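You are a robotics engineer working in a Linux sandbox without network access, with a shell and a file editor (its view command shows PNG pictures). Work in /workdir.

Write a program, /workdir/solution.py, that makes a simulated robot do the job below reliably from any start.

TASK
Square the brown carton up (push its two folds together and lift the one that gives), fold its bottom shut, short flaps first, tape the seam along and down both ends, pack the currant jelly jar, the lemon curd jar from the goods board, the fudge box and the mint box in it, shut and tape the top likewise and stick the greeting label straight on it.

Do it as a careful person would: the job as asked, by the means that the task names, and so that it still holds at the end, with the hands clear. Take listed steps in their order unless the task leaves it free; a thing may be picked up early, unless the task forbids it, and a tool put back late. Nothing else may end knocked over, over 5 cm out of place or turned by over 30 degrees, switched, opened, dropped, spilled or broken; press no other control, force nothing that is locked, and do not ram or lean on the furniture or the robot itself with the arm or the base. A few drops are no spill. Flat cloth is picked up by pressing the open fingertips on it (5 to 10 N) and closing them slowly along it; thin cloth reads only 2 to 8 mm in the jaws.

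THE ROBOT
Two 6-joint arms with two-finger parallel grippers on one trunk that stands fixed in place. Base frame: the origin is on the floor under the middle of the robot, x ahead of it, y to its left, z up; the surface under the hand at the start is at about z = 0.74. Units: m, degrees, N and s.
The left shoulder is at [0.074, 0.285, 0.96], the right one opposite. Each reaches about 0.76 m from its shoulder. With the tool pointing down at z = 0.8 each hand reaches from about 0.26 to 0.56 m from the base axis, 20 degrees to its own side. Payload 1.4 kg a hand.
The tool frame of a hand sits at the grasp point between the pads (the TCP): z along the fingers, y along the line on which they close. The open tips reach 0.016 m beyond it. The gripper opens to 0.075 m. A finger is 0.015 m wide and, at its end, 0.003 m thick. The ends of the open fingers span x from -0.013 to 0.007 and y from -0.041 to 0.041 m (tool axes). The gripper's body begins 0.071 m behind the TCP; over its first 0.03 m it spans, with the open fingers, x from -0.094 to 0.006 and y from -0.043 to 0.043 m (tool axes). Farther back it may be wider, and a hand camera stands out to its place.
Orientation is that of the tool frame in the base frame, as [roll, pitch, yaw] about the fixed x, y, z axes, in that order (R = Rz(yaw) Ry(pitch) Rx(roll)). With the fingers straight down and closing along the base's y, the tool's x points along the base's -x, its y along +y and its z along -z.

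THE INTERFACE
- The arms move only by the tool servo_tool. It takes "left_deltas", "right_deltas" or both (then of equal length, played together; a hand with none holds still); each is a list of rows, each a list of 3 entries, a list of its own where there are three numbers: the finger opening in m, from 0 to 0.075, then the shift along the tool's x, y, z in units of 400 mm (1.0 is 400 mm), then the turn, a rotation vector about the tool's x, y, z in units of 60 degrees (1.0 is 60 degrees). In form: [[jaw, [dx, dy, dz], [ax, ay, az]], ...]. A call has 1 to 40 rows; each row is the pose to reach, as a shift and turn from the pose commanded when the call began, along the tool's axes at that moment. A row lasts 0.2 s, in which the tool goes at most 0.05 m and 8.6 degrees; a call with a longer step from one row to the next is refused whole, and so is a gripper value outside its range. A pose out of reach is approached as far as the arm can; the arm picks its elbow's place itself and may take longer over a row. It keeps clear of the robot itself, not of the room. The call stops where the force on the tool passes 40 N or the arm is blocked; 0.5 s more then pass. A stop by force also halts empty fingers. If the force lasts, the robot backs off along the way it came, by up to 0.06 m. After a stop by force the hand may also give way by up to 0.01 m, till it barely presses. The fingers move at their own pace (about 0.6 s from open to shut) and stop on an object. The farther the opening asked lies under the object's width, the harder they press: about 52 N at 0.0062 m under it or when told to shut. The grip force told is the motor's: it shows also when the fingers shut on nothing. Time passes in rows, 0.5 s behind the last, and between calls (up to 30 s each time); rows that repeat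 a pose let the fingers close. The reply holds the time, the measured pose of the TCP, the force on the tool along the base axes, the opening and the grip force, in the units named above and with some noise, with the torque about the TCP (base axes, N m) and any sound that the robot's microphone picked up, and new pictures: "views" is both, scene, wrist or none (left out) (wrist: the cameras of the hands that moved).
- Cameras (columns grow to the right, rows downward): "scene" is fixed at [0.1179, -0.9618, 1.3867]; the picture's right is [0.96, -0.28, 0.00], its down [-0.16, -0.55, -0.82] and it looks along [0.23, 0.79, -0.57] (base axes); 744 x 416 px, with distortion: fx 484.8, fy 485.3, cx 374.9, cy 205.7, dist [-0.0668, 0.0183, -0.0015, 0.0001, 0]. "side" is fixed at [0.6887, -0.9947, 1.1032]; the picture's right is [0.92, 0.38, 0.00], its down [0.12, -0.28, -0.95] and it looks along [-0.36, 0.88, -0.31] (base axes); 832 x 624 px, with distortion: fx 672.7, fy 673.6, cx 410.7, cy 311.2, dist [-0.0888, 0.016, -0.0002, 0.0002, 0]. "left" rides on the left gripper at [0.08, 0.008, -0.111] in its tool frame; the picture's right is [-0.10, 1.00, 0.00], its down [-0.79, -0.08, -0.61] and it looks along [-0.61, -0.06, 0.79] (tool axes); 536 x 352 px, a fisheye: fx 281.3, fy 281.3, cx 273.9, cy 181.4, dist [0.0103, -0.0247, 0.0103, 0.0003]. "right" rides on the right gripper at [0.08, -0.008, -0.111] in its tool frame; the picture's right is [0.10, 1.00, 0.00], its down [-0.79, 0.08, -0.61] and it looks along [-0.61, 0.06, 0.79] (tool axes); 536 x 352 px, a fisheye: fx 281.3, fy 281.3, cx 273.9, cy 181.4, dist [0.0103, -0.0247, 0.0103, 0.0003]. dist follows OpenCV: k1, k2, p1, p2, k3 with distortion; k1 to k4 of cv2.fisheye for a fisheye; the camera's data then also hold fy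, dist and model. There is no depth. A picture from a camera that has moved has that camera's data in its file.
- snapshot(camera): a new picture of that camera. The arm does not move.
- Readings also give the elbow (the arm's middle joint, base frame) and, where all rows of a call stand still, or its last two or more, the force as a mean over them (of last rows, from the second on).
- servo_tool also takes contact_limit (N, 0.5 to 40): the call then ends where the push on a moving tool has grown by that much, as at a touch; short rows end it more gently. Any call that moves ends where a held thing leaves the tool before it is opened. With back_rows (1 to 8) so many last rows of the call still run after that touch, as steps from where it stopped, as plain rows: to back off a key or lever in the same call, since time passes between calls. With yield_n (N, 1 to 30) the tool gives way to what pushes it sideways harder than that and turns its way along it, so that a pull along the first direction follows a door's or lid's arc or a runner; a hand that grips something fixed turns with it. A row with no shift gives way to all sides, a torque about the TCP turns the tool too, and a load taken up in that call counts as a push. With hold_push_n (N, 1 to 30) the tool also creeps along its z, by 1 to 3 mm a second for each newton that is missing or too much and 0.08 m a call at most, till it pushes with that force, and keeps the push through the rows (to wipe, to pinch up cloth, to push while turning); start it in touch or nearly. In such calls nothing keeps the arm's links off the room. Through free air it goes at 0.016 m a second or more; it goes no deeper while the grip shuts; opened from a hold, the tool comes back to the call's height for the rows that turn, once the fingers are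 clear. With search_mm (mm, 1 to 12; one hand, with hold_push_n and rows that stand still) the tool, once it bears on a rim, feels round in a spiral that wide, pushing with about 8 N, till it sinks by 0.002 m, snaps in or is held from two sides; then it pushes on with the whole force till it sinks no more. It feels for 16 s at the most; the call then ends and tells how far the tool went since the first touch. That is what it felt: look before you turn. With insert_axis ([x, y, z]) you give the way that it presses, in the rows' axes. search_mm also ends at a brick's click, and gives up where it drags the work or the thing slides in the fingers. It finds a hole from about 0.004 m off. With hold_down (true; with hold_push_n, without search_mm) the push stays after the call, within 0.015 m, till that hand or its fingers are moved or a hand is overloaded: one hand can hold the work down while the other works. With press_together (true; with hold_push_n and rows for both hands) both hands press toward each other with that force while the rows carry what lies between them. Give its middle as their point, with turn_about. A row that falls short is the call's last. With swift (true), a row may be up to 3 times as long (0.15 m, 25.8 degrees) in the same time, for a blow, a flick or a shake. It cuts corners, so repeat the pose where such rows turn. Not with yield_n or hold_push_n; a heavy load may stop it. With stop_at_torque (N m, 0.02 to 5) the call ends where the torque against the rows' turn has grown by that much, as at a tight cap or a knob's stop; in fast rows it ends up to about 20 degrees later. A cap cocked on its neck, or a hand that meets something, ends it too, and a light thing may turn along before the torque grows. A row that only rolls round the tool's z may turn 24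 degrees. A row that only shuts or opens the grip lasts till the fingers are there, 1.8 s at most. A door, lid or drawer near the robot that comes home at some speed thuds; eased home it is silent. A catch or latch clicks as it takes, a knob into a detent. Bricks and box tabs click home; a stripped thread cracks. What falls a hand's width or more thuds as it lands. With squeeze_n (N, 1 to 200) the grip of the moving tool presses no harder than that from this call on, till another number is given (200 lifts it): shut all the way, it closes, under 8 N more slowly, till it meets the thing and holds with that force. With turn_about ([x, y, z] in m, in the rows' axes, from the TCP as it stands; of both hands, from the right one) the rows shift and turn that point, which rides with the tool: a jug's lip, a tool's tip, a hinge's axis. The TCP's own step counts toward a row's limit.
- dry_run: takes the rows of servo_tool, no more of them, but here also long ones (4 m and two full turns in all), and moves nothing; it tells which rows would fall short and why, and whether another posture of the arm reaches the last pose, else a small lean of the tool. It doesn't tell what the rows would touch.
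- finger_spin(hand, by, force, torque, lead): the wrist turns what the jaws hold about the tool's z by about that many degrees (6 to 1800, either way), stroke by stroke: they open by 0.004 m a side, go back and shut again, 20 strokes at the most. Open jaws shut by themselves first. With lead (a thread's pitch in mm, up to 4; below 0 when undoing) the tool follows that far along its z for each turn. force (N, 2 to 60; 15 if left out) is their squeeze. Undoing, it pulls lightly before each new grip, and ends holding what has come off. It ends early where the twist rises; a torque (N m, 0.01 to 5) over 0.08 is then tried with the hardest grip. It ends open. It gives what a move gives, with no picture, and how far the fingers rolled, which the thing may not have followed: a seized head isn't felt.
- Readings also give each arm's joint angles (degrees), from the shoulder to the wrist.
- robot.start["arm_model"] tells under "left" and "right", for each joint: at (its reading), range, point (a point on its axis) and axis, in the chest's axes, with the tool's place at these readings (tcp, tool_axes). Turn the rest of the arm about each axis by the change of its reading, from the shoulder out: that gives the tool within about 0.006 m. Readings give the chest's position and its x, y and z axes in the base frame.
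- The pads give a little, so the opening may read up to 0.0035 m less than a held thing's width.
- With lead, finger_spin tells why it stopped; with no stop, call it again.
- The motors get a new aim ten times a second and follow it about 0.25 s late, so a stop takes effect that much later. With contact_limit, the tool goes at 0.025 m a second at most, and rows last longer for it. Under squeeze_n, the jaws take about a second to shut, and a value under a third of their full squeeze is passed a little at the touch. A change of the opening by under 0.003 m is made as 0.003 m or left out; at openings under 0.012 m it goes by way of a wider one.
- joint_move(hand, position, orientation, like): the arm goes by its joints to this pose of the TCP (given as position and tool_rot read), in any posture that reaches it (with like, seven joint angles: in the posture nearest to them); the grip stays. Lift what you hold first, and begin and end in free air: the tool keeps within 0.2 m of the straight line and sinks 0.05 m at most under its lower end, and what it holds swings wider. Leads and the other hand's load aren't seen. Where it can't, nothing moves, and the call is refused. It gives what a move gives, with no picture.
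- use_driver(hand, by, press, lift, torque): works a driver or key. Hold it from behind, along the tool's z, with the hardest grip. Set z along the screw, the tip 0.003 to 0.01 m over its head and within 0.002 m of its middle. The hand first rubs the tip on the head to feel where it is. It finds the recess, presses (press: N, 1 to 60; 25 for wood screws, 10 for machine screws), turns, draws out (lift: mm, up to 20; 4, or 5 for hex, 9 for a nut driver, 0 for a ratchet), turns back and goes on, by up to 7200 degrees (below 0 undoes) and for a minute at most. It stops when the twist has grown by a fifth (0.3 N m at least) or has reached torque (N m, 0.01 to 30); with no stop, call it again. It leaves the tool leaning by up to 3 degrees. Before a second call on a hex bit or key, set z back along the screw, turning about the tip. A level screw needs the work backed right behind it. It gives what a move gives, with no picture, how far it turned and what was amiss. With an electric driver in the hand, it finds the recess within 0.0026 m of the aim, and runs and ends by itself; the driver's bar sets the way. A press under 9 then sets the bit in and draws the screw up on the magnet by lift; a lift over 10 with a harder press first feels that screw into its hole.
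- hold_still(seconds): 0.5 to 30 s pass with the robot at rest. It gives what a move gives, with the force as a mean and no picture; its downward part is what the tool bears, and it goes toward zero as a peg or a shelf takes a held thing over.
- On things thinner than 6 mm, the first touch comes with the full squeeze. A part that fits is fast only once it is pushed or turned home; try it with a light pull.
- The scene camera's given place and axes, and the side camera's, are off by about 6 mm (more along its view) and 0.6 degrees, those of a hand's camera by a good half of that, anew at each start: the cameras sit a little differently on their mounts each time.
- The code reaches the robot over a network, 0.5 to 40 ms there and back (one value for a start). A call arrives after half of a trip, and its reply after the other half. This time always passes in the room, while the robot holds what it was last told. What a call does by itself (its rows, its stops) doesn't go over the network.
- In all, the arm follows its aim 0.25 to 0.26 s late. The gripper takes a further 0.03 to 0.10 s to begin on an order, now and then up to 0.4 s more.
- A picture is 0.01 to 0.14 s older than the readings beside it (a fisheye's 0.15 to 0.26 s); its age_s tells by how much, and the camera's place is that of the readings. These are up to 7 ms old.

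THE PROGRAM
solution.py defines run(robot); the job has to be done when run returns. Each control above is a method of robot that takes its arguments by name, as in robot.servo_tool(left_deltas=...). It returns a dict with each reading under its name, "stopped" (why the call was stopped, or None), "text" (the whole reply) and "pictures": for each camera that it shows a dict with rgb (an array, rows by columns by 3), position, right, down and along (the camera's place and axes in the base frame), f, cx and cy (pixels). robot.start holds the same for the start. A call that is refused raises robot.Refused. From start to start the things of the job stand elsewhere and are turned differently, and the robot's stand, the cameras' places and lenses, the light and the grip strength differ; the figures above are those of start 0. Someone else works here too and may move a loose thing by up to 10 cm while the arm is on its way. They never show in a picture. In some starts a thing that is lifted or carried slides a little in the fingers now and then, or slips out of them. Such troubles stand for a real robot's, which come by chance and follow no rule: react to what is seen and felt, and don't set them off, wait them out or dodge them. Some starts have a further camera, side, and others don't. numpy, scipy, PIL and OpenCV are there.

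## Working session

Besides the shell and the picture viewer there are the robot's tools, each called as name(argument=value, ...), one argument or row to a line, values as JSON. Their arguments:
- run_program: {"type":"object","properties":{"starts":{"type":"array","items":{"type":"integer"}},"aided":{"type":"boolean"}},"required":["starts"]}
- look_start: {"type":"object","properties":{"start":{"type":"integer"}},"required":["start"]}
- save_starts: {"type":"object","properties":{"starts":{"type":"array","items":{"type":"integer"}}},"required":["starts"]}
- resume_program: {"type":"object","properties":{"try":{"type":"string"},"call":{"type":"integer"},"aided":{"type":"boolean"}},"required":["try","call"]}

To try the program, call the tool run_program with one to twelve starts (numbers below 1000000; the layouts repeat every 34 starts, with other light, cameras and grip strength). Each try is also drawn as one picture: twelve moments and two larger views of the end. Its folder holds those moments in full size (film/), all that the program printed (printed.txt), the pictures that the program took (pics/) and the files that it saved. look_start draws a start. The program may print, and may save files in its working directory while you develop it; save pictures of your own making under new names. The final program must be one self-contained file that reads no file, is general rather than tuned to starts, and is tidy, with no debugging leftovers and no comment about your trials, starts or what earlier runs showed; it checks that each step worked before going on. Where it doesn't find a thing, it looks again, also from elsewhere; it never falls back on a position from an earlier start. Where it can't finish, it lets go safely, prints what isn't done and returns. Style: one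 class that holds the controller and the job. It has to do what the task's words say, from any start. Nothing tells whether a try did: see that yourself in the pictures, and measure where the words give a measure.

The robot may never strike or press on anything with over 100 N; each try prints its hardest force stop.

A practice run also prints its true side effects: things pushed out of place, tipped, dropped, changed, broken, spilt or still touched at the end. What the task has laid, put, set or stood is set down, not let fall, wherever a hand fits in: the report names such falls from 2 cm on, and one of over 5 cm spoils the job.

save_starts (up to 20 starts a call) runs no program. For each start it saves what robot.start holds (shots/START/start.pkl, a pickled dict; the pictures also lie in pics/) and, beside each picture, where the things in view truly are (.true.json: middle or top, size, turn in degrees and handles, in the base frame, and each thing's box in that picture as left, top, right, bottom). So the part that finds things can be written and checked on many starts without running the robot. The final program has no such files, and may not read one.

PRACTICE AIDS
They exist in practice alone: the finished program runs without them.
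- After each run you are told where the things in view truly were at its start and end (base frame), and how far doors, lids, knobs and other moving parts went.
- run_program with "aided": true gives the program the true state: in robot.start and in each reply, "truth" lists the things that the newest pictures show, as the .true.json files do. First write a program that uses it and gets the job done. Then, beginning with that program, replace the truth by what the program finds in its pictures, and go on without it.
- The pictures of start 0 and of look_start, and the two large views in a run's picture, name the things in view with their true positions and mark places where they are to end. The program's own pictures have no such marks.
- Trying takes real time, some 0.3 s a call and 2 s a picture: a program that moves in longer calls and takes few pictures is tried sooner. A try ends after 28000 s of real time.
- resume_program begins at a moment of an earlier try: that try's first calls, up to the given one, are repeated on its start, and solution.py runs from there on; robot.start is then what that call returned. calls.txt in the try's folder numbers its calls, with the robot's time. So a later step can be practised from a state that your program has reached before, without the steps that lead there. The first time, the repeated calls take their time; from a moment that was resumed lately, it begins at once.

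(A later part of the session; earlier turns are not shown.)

```bash
cd /workdir; wc -l src/*.py dev/*.py
```

```text
   209 src/00_head.py
   203 src/10_kin.py
   152 src/20_move.py
    92 src/30_cam.py
   159 src/40_cal.py
   146 src/50_fit.py
   117 src/55_scene.py
    88 src/60_see.py
    37 src/70_square.py
     3 src/99_tail.py
    34 dev/ba.py
    36 dev/ba2.py
    33 dev/ba3.py
     4 dev/build.py
    22 dev/dry.py
    22 dev/dryq.py
    22 dev/e_square.py
    43 dev/exp.py
   265 dev/exp_old.py
     9 dev/lay.py
   186 dev/lib.py
    14 dev/mont.py
  1206 dev/packer.py
    44 dev/paper.py
    13 dev/show.py
    14 dev/sv.py
    12 dev/t1.py
    24 dev/t10.py
    13 dev/t11.py
     9 dev/t12.py
    26 dev/t13.py
    14 dev/t14.py
    14 dev/t15.py
    20 dev/t16.py
    16 dev/t2.py
    40 dev/t20.py
    15 dev/t21.py
    12 dev/t22.py
    15 dev/t23.py
    29 dev/t3.py
    18 dev/t30.py
    53 dev/t4.py
    30 dev/t5.py
    24 dev/t6.py
    51 dev/t7.py
    46 dev/t8.py
    14 dev/t9.py
    15 dev/tab.py
    14 dev/tab2.py
  3697 total
```

```bash
cd /workdir; cat src/00_head.py src/10_kin.py
```

```text
"""Erect, tape, pack, seal and label a carton with a two-armed robot.

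All planning is done in true base coordinates. The joint readings carry constant offsets, which are
measured from overlapping pictures at the outset and are taken out of every reading and command.
"""
import itertools
from types import SimpleNamespace

import cv2
import numpy as np
from scipy import sparse
from scipy.linalg import block_diag
from scipy.optimize import least_squares
from scipy.spatial.transform import Rotation

HANDS = ("left", "right")
SIDE = {"left": -1.0, "right": 1.0}
TABLE = 0.74
EX, EY, UP = np.eye(3)
DOWN = np.diag([-1.0, 1.0, -1.0])

# The arm: link lengths (m), the forearm's crook, the TCP seen from the wrist's centre, joint ranges.
UPPER_ARM, FOREARM, WRIST, CROOK = 0.264, 0.2522, 0.074, np.radians(13.76)
SHOULDER_OUT, SHOULDER_Z = 0.02, 0.96
WRIST_TO_TCP = np.array([0.044, 0.0, 0.1662])
JOINT_RANGE = np.radians([[-148, 173], [-88, 118], [2, 175], [-88, 88], [2, 178], [-118, 118]])
WORKING_RANGE = np.radians([[-110, 120], [-88, 118], [30, 175], [-88, 88], [12, 168], [-118, 118]])
JOINT_STIFFNESS = np.array([80.0, 80.0, 80.0, 10.0, 10.0, 10.0])
JOINT_FLEX = np.radians([0.0, 0.04, 0.04, 0.45, 0.9, 0.0])
JOINT_PLAY = np.radians([0.13, 0.04, 0.02, 0.02, 0.04, 0.03])
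JOINT_LAG = np.radians([0.17, 0.45, 0.43, 0.33, 0.3, 0.3])
TIP = 0.015
ARM_DOUBT = np.r_[np.radians([1.5, 0.6, 0.6, 3, 3, 4]), [0.01] * 3, [0.015] * 3, [0.003, 0.003, 0.006], [0.005] * 3]
VIEW_DOUBT = np.array([0.0007] * 3 + [0.002] * 3)
OPEN = 0.075

REST = {"left": (-25, 5, 100, 55, 90, 0), "right": (-35, 5, 100, 55, 90, 0)}

# Postures (degrees) high over the table whose pictures overlap and tell the joints' offsets apart.
SURVEY = {
    "left": [(46, 22, 110, 69, 131, 6), (32, 29, 80, 73, 113, -91), (31, 22, 94, 48, 81, -92),
             (40, 10, 133, -16, 111, -95), (26, -20, 97, 74, 123, -64), (-33, 22, 116, 76, 45, -11),
             (21, 31, 87, 71, 85, 96), (37, -22, 110, 66, 57, 71), (13, 5, 138, -10, 71, 94)],
    "right": [(-35, 13, 128, 6, 47, 68), (-11, 33, 94, 68, 46, 89), (-15, 33, 82, 70, 101, 87),
              (-21, 25, 107, 76, 50, -22), (58, -32, 107, 76, 89, 91), (-19, -24, 103, 73, 120, -70),
              (-2, 12, 134, -11, 133, -76), (21, 7, 126, 12, 131, -91), (16, 33, 75, 70, 115, -84)],
}


class Unfinished(Exception):
    """A step did not work and cannot be mended."""


def unit(v):
    v = np.asarray(v, float)
    return v / np.linalg.norm(v, axis=-1, keepdims=True)


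def rotation(vector):
    return Rotation.from_rotvec(np.asarray(vector, float)).as_matrix()


def rotvec(matrix):
    return Rotation.from_matrix(matrix).as_rotvec()


def spin(axis, degrees):
    """Rotation about coordinate axis 0, 1 or 2; degrees may be an array."""
    a = np.radians(degrees)
    out = np.zeros(np.shape(a) + (3, 3))
    i, j = (axis + 1) % 3, (axis + 2) % 3
    out[..., axis, axis] = 1
    out[..., i, i] = out[..., j, j] = np.cos(a)
    out[..., j, i] = np.sin(a)
    out[..., i, j] = -np.sin(a)
    return out


def pose(position=(0, 0, 0), matrix=np.eye(3)):
    position, matrix = np.asarray(position, float), np.asarray(matrix, float)
    out = np.zeros(np.broadcast_shapes(position.shape[:-1], matrix.shape[:-2]) + (4, 4))
    out[..., :3, :3], out[..., :3, 3], out[..., 3, 3] = matrix, position, 1
    return out


def inverse(frame):
    return np.linalg.inv(frame)


def place(frame, points):
    """Points given in a frame, in the frame's parent."""
    return np.asarray(points, float) @ frame[:3, :3].T + frame[:3, 3]


def shifted(frame, by):
    out = np.array(frame)
    out[..., :3, 3] += by
    return out


def blend(a, b, t):
    turn = rotation(rotvec(b[:3, :3] @ a[:3, :3].T) * t)
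    return pose(a[:3, 3] + (b[:3, 3] - a[:3, 3]) * t, turn @ a[:3, :3])


def aim(z, x):
    """Tool axes with the fingers along z and the flat side as near to x as that allows."""
    z = unit(z)
    y = unit(np.cross(z, x))
    return np.stack([np.cross(y, z), y, np.broadcast_to(z, y.shape)], -1)


def attitude(yaw=0.0, pitch=0.0, roll=0.0, lean=0.0):
    """Tool axes: fingers down, pitched toward the heading yaw, leaned sideways, rolled about themselves."""
    return spin(2, yaw) @ spin(1, -np.asarray(pitch)) @ spin(0, lean) @ DOWN @ spin(2, roll)


def tip_at(point, axes):
    """Tool pose that has the fingertips at a point."""
    return pose(np.asarray(point, float) - TIP * axes[..., 2], axes)


def heading(v):
    return np.degrees(np.arctan2(v[1], v[0]))


def wrap(degrees, period=360.0):
    return (degrees + period / 2) % period - period / 2


def options(*values):
    """All combinations of some values, one array for each."""
    return np.array(np.meshgrid(*values, indexing="ij"), float).reshape(len(values), -1)


def block(frame, size, rounding=0.0):
    """An obstacle: a box about a frame, its upright edges rounded."""
    return SimpleNamespace(frame=frame, half=np.asarray(size, float) / 2, rounding=rounding)


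def brick(centre, size):
    return block(pose(centre), size)


def disc(centre, diameter, height):
    return block(pose(centre), [diameter, diameter, height], diameter / 2)


# A colour has a hue where its tones, less those of the table's wood, give over 1 with these weights.
HUES = {"red": (3.3, 0, 0), "yellow": (0, -2.5, 0), "green": (-2.5, -1.5, 0), "blue": (-0.8, 1.6, 0),
        "white": (0, 1.5, 3)}
JAR = [disc([0, 0, 0.036], 0.053, 0.072)]
BOX = [brick([0, 0, 0.021], [0.05, 0.07, 0.042]), brick([0, 0, 0.0418], [0.042, 0.034, 0.0006])]
BOARD = 0.008
ROLLER, ROLLER_RADIUS = np.array([0.1055, -0.06, 0.029]), 0.013

# Each thing's parts about the middle of its foot, points of a telling hue, and the turn that leaves it alike.
SHAPES = {
    "tape gun": ([disc([0, 0, 0.029], 0.108, 0.048), disc([0, 0, 0.029], 0.074, 0.051),
                  disc(ROLLER, 0.026, 0.052), brick([-0.124, -0.025, 0.029], [0.127, 0.021, 0.031])],
                 [("red", (0.022, 0, 0.055)), ("red", (-0.022, 0, 0.055)), ("red", (-0.125, -0.025, 0.04))], 360),
    "label": ([brick([0, 0, 0.0745], [0.114, 0.076, 0.001])],
              [("red", (0.047, 0.031, 0.075)), ("white", (0.028, 0, 0.075)), ("white", (-0.032, 0, 0.075))], 180),
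    "fudge box": (BOX, [("green", (0, 0.026, 0.04)), ("green", (0, -0.026, 0.04))], 180),
    "mint box": (BOX, [("blue", (0, 0.026, 0.04)), ("blue", (0, -0.026, 0.04))], 180),
    "currant jelly jar": (JAR, [("red", (0, 0, 0.02))], 0),
    "lemon curd jar": (JAR, [("yellow", (0, 0, 0.025))], 0),
    "goods board": ([brick([0, 0, BOARD / 2], [0.18, 0.18, BOARD])], [], 90),
}
GOODS = ("currant jelly jar", "lemon curd jar", "fudge box", "mint box")

# The carton's frame: x along the seam toward the right wall, y toward the front wall, z toward the top.
LENGTH, WIDTH, HEIGHT, CARD, FLAP = 0.21, 0.15, 0.101, 0.0035, 0.076
HINGE = {"left": 0.047, "right": 0.047, "front": 0.0515, "back": 0.0515}
ENDS = {"bottom": -1, "top": 1}
FLAT = 88.0


class CartonPacker:
    """The controller and the job."""

    def __init__(self, robot):
        self.robot = robot
        self.reply = robot.start
        self.base = {h: np.array([0.06, -0.3 * SIDE[h], 0.0]) for h in HANDS}
        self.offset = {h: np.zeros(6) for h in HANDS}
        self.stand = {h: np.eye(4) for h in HANDS}
        self.load = {h: None for h in HANDS}
        self.sense = {h: np.zeros(6) for h in HANDS}
        self.push = {h: np.zeros(3) for h in HANDS}
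        self.bearing = {h: TIP * UP for h in HANDS}
        self.sent = {h: self.read_pose(h) for h in HANDS}
        self.goal = {h: self.joints(h) for h in HANDS}
        self.trim = {h: np.zeros(6) for h in HANDS}
        self.jaw = {h: OPEN for h in HANDS}
        self.mount = {}
        self.fixed = {}
        self.wood = {}
        self.at = {}
        self.shear = FLAT
        self.bends = {key: 0.0 for key in itertools.product(ENDS, HINGE)}
        self.obstacles = {
            "table": block(pose([0.6, 0, TABLE - 0.1]), [0.9, 2.0, 0.2]),
            "plate": block(pose([0.04, 0, 0.851]), [0.264, 1.0, 0.076]),
            "left shoulder": block(pose(self.base["left"] + 0.92 * UP), [0.15, 0.15, 0.16], 0.075),
            "right shoulder": block(pose(self.base["right"] + 0.92 * UP), [0.15, 0.15, 0.16], 0.075),
            "mast": block(pose([0.0, 0, 1.3]), [0.07, 0.07, 0.9], 0.035),
        }

    # ------------------------------------------------------------------ kinematics

    def chain(self, hand, q):
        """Tool pose, joint places and joint axes for joint angles of any leading shape."""
        q = np.asarray(q, float)
        side, d = SIDE[hand], np.degrees(q)
        turn = spin(2, side * d[..., 0])
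        out, across = turn[..., 0], turn[..., 1]

        def link(length, angle):
            return length * (np.sin(angle)[..., None] * out + np.cos(angle)[..., None] * UP)

        shoulder = self.base[hand] + SHOULDER_OUT * out + SHOULDER_Z * UP
        elbow = shoulder + link(UPPER_ARM, q[..., 1])
        wrist = elbow + link(FOREARM, q[..., 1] + q[..., 2] - CROOK)
        centre = wrist + link(WRIST, q[..., 1:4].sum(-1))
        pitched = turn @ spin(1, d[..., 1:4].sum(-1) - 180)
        axes = pitched @ spin(0, side * (90 - d[..., 4])) @ DOWN @ spin(2, side * d[..., 5])
        places = np.stack([shoulder - SHOULDER_OUT * out, shoulder, elbow, wrist, centre, centre], -2)
        turns = np.stack([side * turn[..., 2], across, across, across, -side * pitched[..., 0], side * axes[..., 2]], -2)
        stand = self.stand[hand]
        return stand @ pose(centre + axes @ WRIST_TO_TCP, axes), place(stand, places), turns @ stand[:3, :3].T

    def forward(self, hand, q):
        return self.chain(hand, q)[0]

    def solve(self, hand, tool):
        """Joint angles for tool poses, and how far (degrees) they stay inside their ranges."""
        tool = inverse(self.stand[hand]) @ tool
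        side, axes = SIDE[hand], tool[..., :3, :3]
        centre = tool[..., :3, 3] - axes @ WRIST_TO_TCP - self.base[hand]
        azimuth = np.arctan2(centre[..., 1], centre[..., 0])
        local = np.swapaxes(spin(2, np.degrees(azimuth)), -1, -2) @ axes
        q5 = np.arccos(np.clip(side * local[..., 1, 2], -1, 1))
        pitch = np.arctan2(local[..., 0, 2], local[..., 2, 2]) % (2 * np.pi)
        r = np.hypot(centre[..., 0], centre[..., 1]) - SHOULDER_OUT - WRIST * np.sin(pitch)
        z = centre[..., 2] - SHOULDER_Z - WRIST * np.cos(pitch)
        cosine = (r * r + z * z - UPPER_ARM ** 2 - FOREARM ** 2) / (2 * UPPER_ARM * FOREARM)
        bend = np.arccos(np.clip(cosine, -1, 1))
        q2 = np.arctan2(r, z) - np.arctan2(FOREARM * np.sin(bend), UPPER_ARM + FOREARM * np.cos(bend))
        rest = spin(1, np.degrees(pitch) - 180) @ spin(0, side * (90 - np.degrees(q5))) @ DOWN
        roll = np.swapaxes(rest, -1, -2) @ local
        q6 = side * np.arctan2(roll[..., 1, 0], roll[..., 0, 0])
        q = np.stack([side * azimuth, q2, bend + CROOK, pitch - q2 - bend - CROOK, q5, q6], -1)
        read = q - self.offset[hand]
        margin = np.degrees(np.minimum(read - WORKING_RANGE[:, 0], WORKING_RANGE[:, 1] - read).min(-1))
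        return q, margin - 200 * np.maximum(cosine - 1, 0)

    def jacobian(self, hand, q):
        tool, places, turns = self.chain(hand, q)
        return np.vstack([np.cross(turns, tool[:3, 3] - places).T, turns.T])

    def read_pose(self, hand):
        turn = Rotation.from_euler("xyz", self.reply[hand + "_tool_rot"], degrees=True)
        return pose(self.reply[hand + "_position"], turn.as_matrix())

    def joints(self, hand):
        """True joint angles now."""
        read = self.solve(hand, self.stand[hand] @ self.read_pose(hand))[0]
        return read + self.offset[hand] + self.give(hand, read)

    def give(self, hand, q):
        """What the joints yield beyond their motors, to weight and to play."""
        tool, places, turns = self.chain(hand, q)
        weights = [(1.2, (places[1] + places[2]) / 2, 1), (1.0, (places[2] + places[3]) / 2, 2),
                   (0.6, places[4], 3), (0.8, place(tool, [-0.03, 0, -0.1]), 5)]
        torque = sum(-9.81 * mass * np.cross(turns, centre - places)[:, 2] * (np.arange(6) <= last)
                     for mass, centre, last in weights)
        return JOINT_FLEX * (torque - self.burden(hand, q)) - JOINT_PLAY * self.sense[hand]

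    def burden(self, hand, q):
        """Joint torques that bear the hand's load and make its push."""
        tool, places, turns = self.chain(hand, q)
        forces = [(self.push[hand], self.bearing[hand])]
        if self.load[hand] is not None:
            forces.append((9.81 * self.load[hand].mass * UP, self.load[hand].centre))
        return sum(np.cross(turns, place(tool, point) - places) @ force for force, point in forces)

    def tool(self, hand):
        """True tool pose now."""
        return self.forward(hand, self.joints(hand))

    def aimed(self, hand):
        """The tool pose last asked for."""
        return self.forward(hand, self.goal[hand])

    def width(self, hand):
        return self.reply[hand + "_width"]

    # ------------------------------------------------------------------ clearance

    @staticmethod
    def hand_balls(jaw):
        """Balls (x, y, z, radius in tool axes) that cover the gripper; the fingertips come first."""
        finger = [(0, 0.0015, 0.012, 0.003), (-0.004, 0.0015, 0.004, 0.004), (0.002, 0.002, -0.008, 0.004),
                  (-0.018, 0.002, -0.008, 0.004), (0, 0.003, -0.022, 0.006), (-0.015, 0.003, -0.022, 0.006),
                  (-0.031, 0.003, -0.022, 0.006)]
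        finger += [(x, 0.009, -0.04, 0.009) for x in (-0.003, -0.025, -0.047)]
        finger += [(x, 0.019, -0.058, 0.01) for x in np.linspace(-0.004, -0.084, 5)]
        balls = [(x, s * (jaw / 2 + y), z, r) for x, y, z, r in finger for s in (-1, 1)]
        balls += [(x, y, -0.07, 0.012) for x in np.linspace(-0.006, -0.082, 4) for y in (-0.032, 0, 0.032)]
        balls += [(-0.085, 0, -0.097, 0.015)] + [(-0.044, 0, z, 0.031) for z in (-0.1, -0.13, -0.16)]
        balls += [(x, 0, -0.122, 0.009) for x in (0, 0.02, 0.04, 0.06)] + [(0.087, 0, -0.12, 0.02)]
        return np.array(balls)

    def arm_balls(self, hand, q, jaw=None, skip=0):
        """Centres and radii of balls that cover the hand, its load and the arm."""
        tool, places, turns = self.chain(hand, q)
        local = self.hand_balls(self.jaw[hand] if jaw is None else jaw)[skip:]
        if self.load[hand] is not None:
            local = np.vstack([local, self.load[hand].balls])
        centres = np.einsum("...ij,nj->...ni", tool[..., :3, :3], local[:, :3]) + tool[..., None, :3, 3]
        shoulder, elbow, wrist, centre = (places[..., i, :] for i in range(1, 5))
        motor = -SIDE[hand] * turns[..., 4, :]
        arm = [(centre + 0.045 * motor, 0.036), (centre + 0.068 * motor, 0.035), (wrist, 0.045),
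               ((wrist + centre) / 2, 0.035), ((shoulder + elbow) / 2, 0.04)]
        arm += [(elbow + (wrist - elbow) * t, 0.05) for t in (0, 0.25, 0.5, 0.75)]
        return (np.concatenate([centres, np.stack([p for p, _ in arm], -2)], -2),
                np.r_[local[:, 3], [r for _, r in arm]])

    @staticmethod
    def distance(points, box):
        p = np.abs((points - box.frame[:3, 3]) @ box.frame[:3, :3]) - box.half
        flat = p[..., :2] + box.rounding
        flat = np.linalg.norm(np.maximum(flat, 0), axis=-1) + np.minimum(flat.max(-1), 0) - box.rounding
        return np.hypot(np.maximum(flat, 0), np.maximum(p[..., 2], 0)) + np.minimum(np.maximum(flat, p[..., 2]), 0)

    def clearance(self, hand, q, jaw=None, skip=0, ignore=(), other=True, extra=()):
        """Least distance of an arm from the obstacles and the other arm; skip leaves out the first balls."""
        centres, radii = self.arm_balls(hand, q, jaw, skip)
        boxes = [box for name, box in self.obstacles.items() if not name.startswith(tuple(ignore))]
        gap = np.min([(self.distance(centres, box) - radii).min(-1) for box in boxes + list(extra)], 0)
        if other is not False:
            mate = HANDS[1 - HANDS.index(hand)]
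            theirs, sizes = self.arm_balls(mate, self.goal[mate] if other is True else other, skip=14)
            big, large = radii > 0.009, sizes > 0.009
            apart = np.linalg.norm(centres[..., big, None, :] - theirs[..., None, large, :], axis=-1)
            gap = np.minimum(gap, (apart - radii[big, None] - sizes[large]).min((-1, -2)) - 0.01)
        return gap

    def choose(self, hand, tools, cost=0.0, enough=0.02, **options):
        """Index and worth (m of clearance, roughly) of the best of several pose sequences [option, step]."""
        q, margin = self.solve(hand, tools)
        margin = margin.min(-1)
        jump = np.degrees(np.abs(np.diff(q, axis=1)).max((1, 2))) if q.shape[1] > 1 else 0 * margin
        worth = np.minimum(margin - 10, 0) * 0.0015 - cost - (margin < 1.5) - (jump > 120)
        best, best_worth = int(np.argmax(worth)), -np.inf
        order = np.argsort(-worth)
        for start in range(0, len(order), 40):
            part = order[start:start + 40]
            if worth[part[0]] + enough <= best_worth:
                break
            total = worth[part] + np.minimum(self.clearance(hand, q[part], **options).min(-1), enough)
            if total.max() > best_worth:
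                best, best_worth = int(part[np.argmax(total)]), total.max()
        return best, best_worth + np.broadcast_to(cost, worth.shape)[best]

    def route(self, hand, target, **options):
        """Joint-space corners of a clear way from the present goal to the target joints."""
        ends = np.array([self.goal[hand], target])
        gaps, tips = self.clearance(hand, ends, **options), self.forward(hand, ends)[:, :3, 3]
        low = np.minimum(WORKING_RANGE[:, 0] + self.offset[hand] + 0.05, ends.min(0))
        high = np.maximum(WORKING_RANGE[:, 1] + self.offset[hand] - 0.05, ends.max(0))
        rng = np.random.default_rng(0)

        def advance(a, b, room):
            """How far the straight way from a to b is clear; close to either end less room will do."""
            q = np.linspace(a, b, int(np.abs(b - a).max() / 0.04) + 2)
            away = np.linalg.norm(self.forward(hand, q)[:, None, :3, 3] - tips, axis=-1)
            want = np.minimum(room, (gaps - 0.002 + 0.15 * away).min(1))
            blocked = np.flatnonzero(self.clearance(hand, q, **options) < want)
            return b if not len(blocked) else q[max(blocked[0] - 2, 0)]

        def backed_off(q, back, up):
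            tool = self.forward(hand, q)
            moved, margin = self.solve(hand, shifted(tool, up * UP - back * tool[:3, 2]))
            return moved if margin > 1 else q

        def searched(room):
            steps = [(0, 0.04), (0.04, 0), (0.03, 0.08), (0.1, 0), (0.04, 0.15), (0.06, 0.24)]
            trees = [[[q]] + [[q, advance(q, backed_off(q, *step), room)] for step in steps] for q in ends]
            for first, last in sorted(itertools.product(*trees), key=lambda ways: len(ways[0]) + len(ways[1])):
                if advance(first[-1], last[-1], room) is last[-1]:
                    return first + last[::-1]
            for turn in range(400):
                wish = np.clip(ends[0] + (ends[1] - ends[0]) * rng.uniform(0, 1, 6) + rng.normal(0, 0.5, 6), low, high)
                for tree in trees[::1 if turn % 2 else -1]:
                    way = min(tree, key=lambda way: np.linalg.norm((way[-1] - wish) * [3, 3, 2, 1, 1, 0.6]))
                    wish, aimed = advance(way[-1], wish, room), wish
                    tree.append(way + [wish])
                if wish is aimed:
                    return trees[0][-1] + trees[1][-1][-2::-1]
            return None

        for room in (0.025, 0.012):
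            corners = searched(room)
            if corners:
                way = [corners.pop(0)]
                while corners:
                    last = max(i for i, q in enumerate(corners) if i == 0 or advance(way[-1], q, room) is q)
                    way, corners = way + [corners[last]], corners[last + 1:]
                return way
        raise Unfinished(f"the {hand} arm has no clear way")
```

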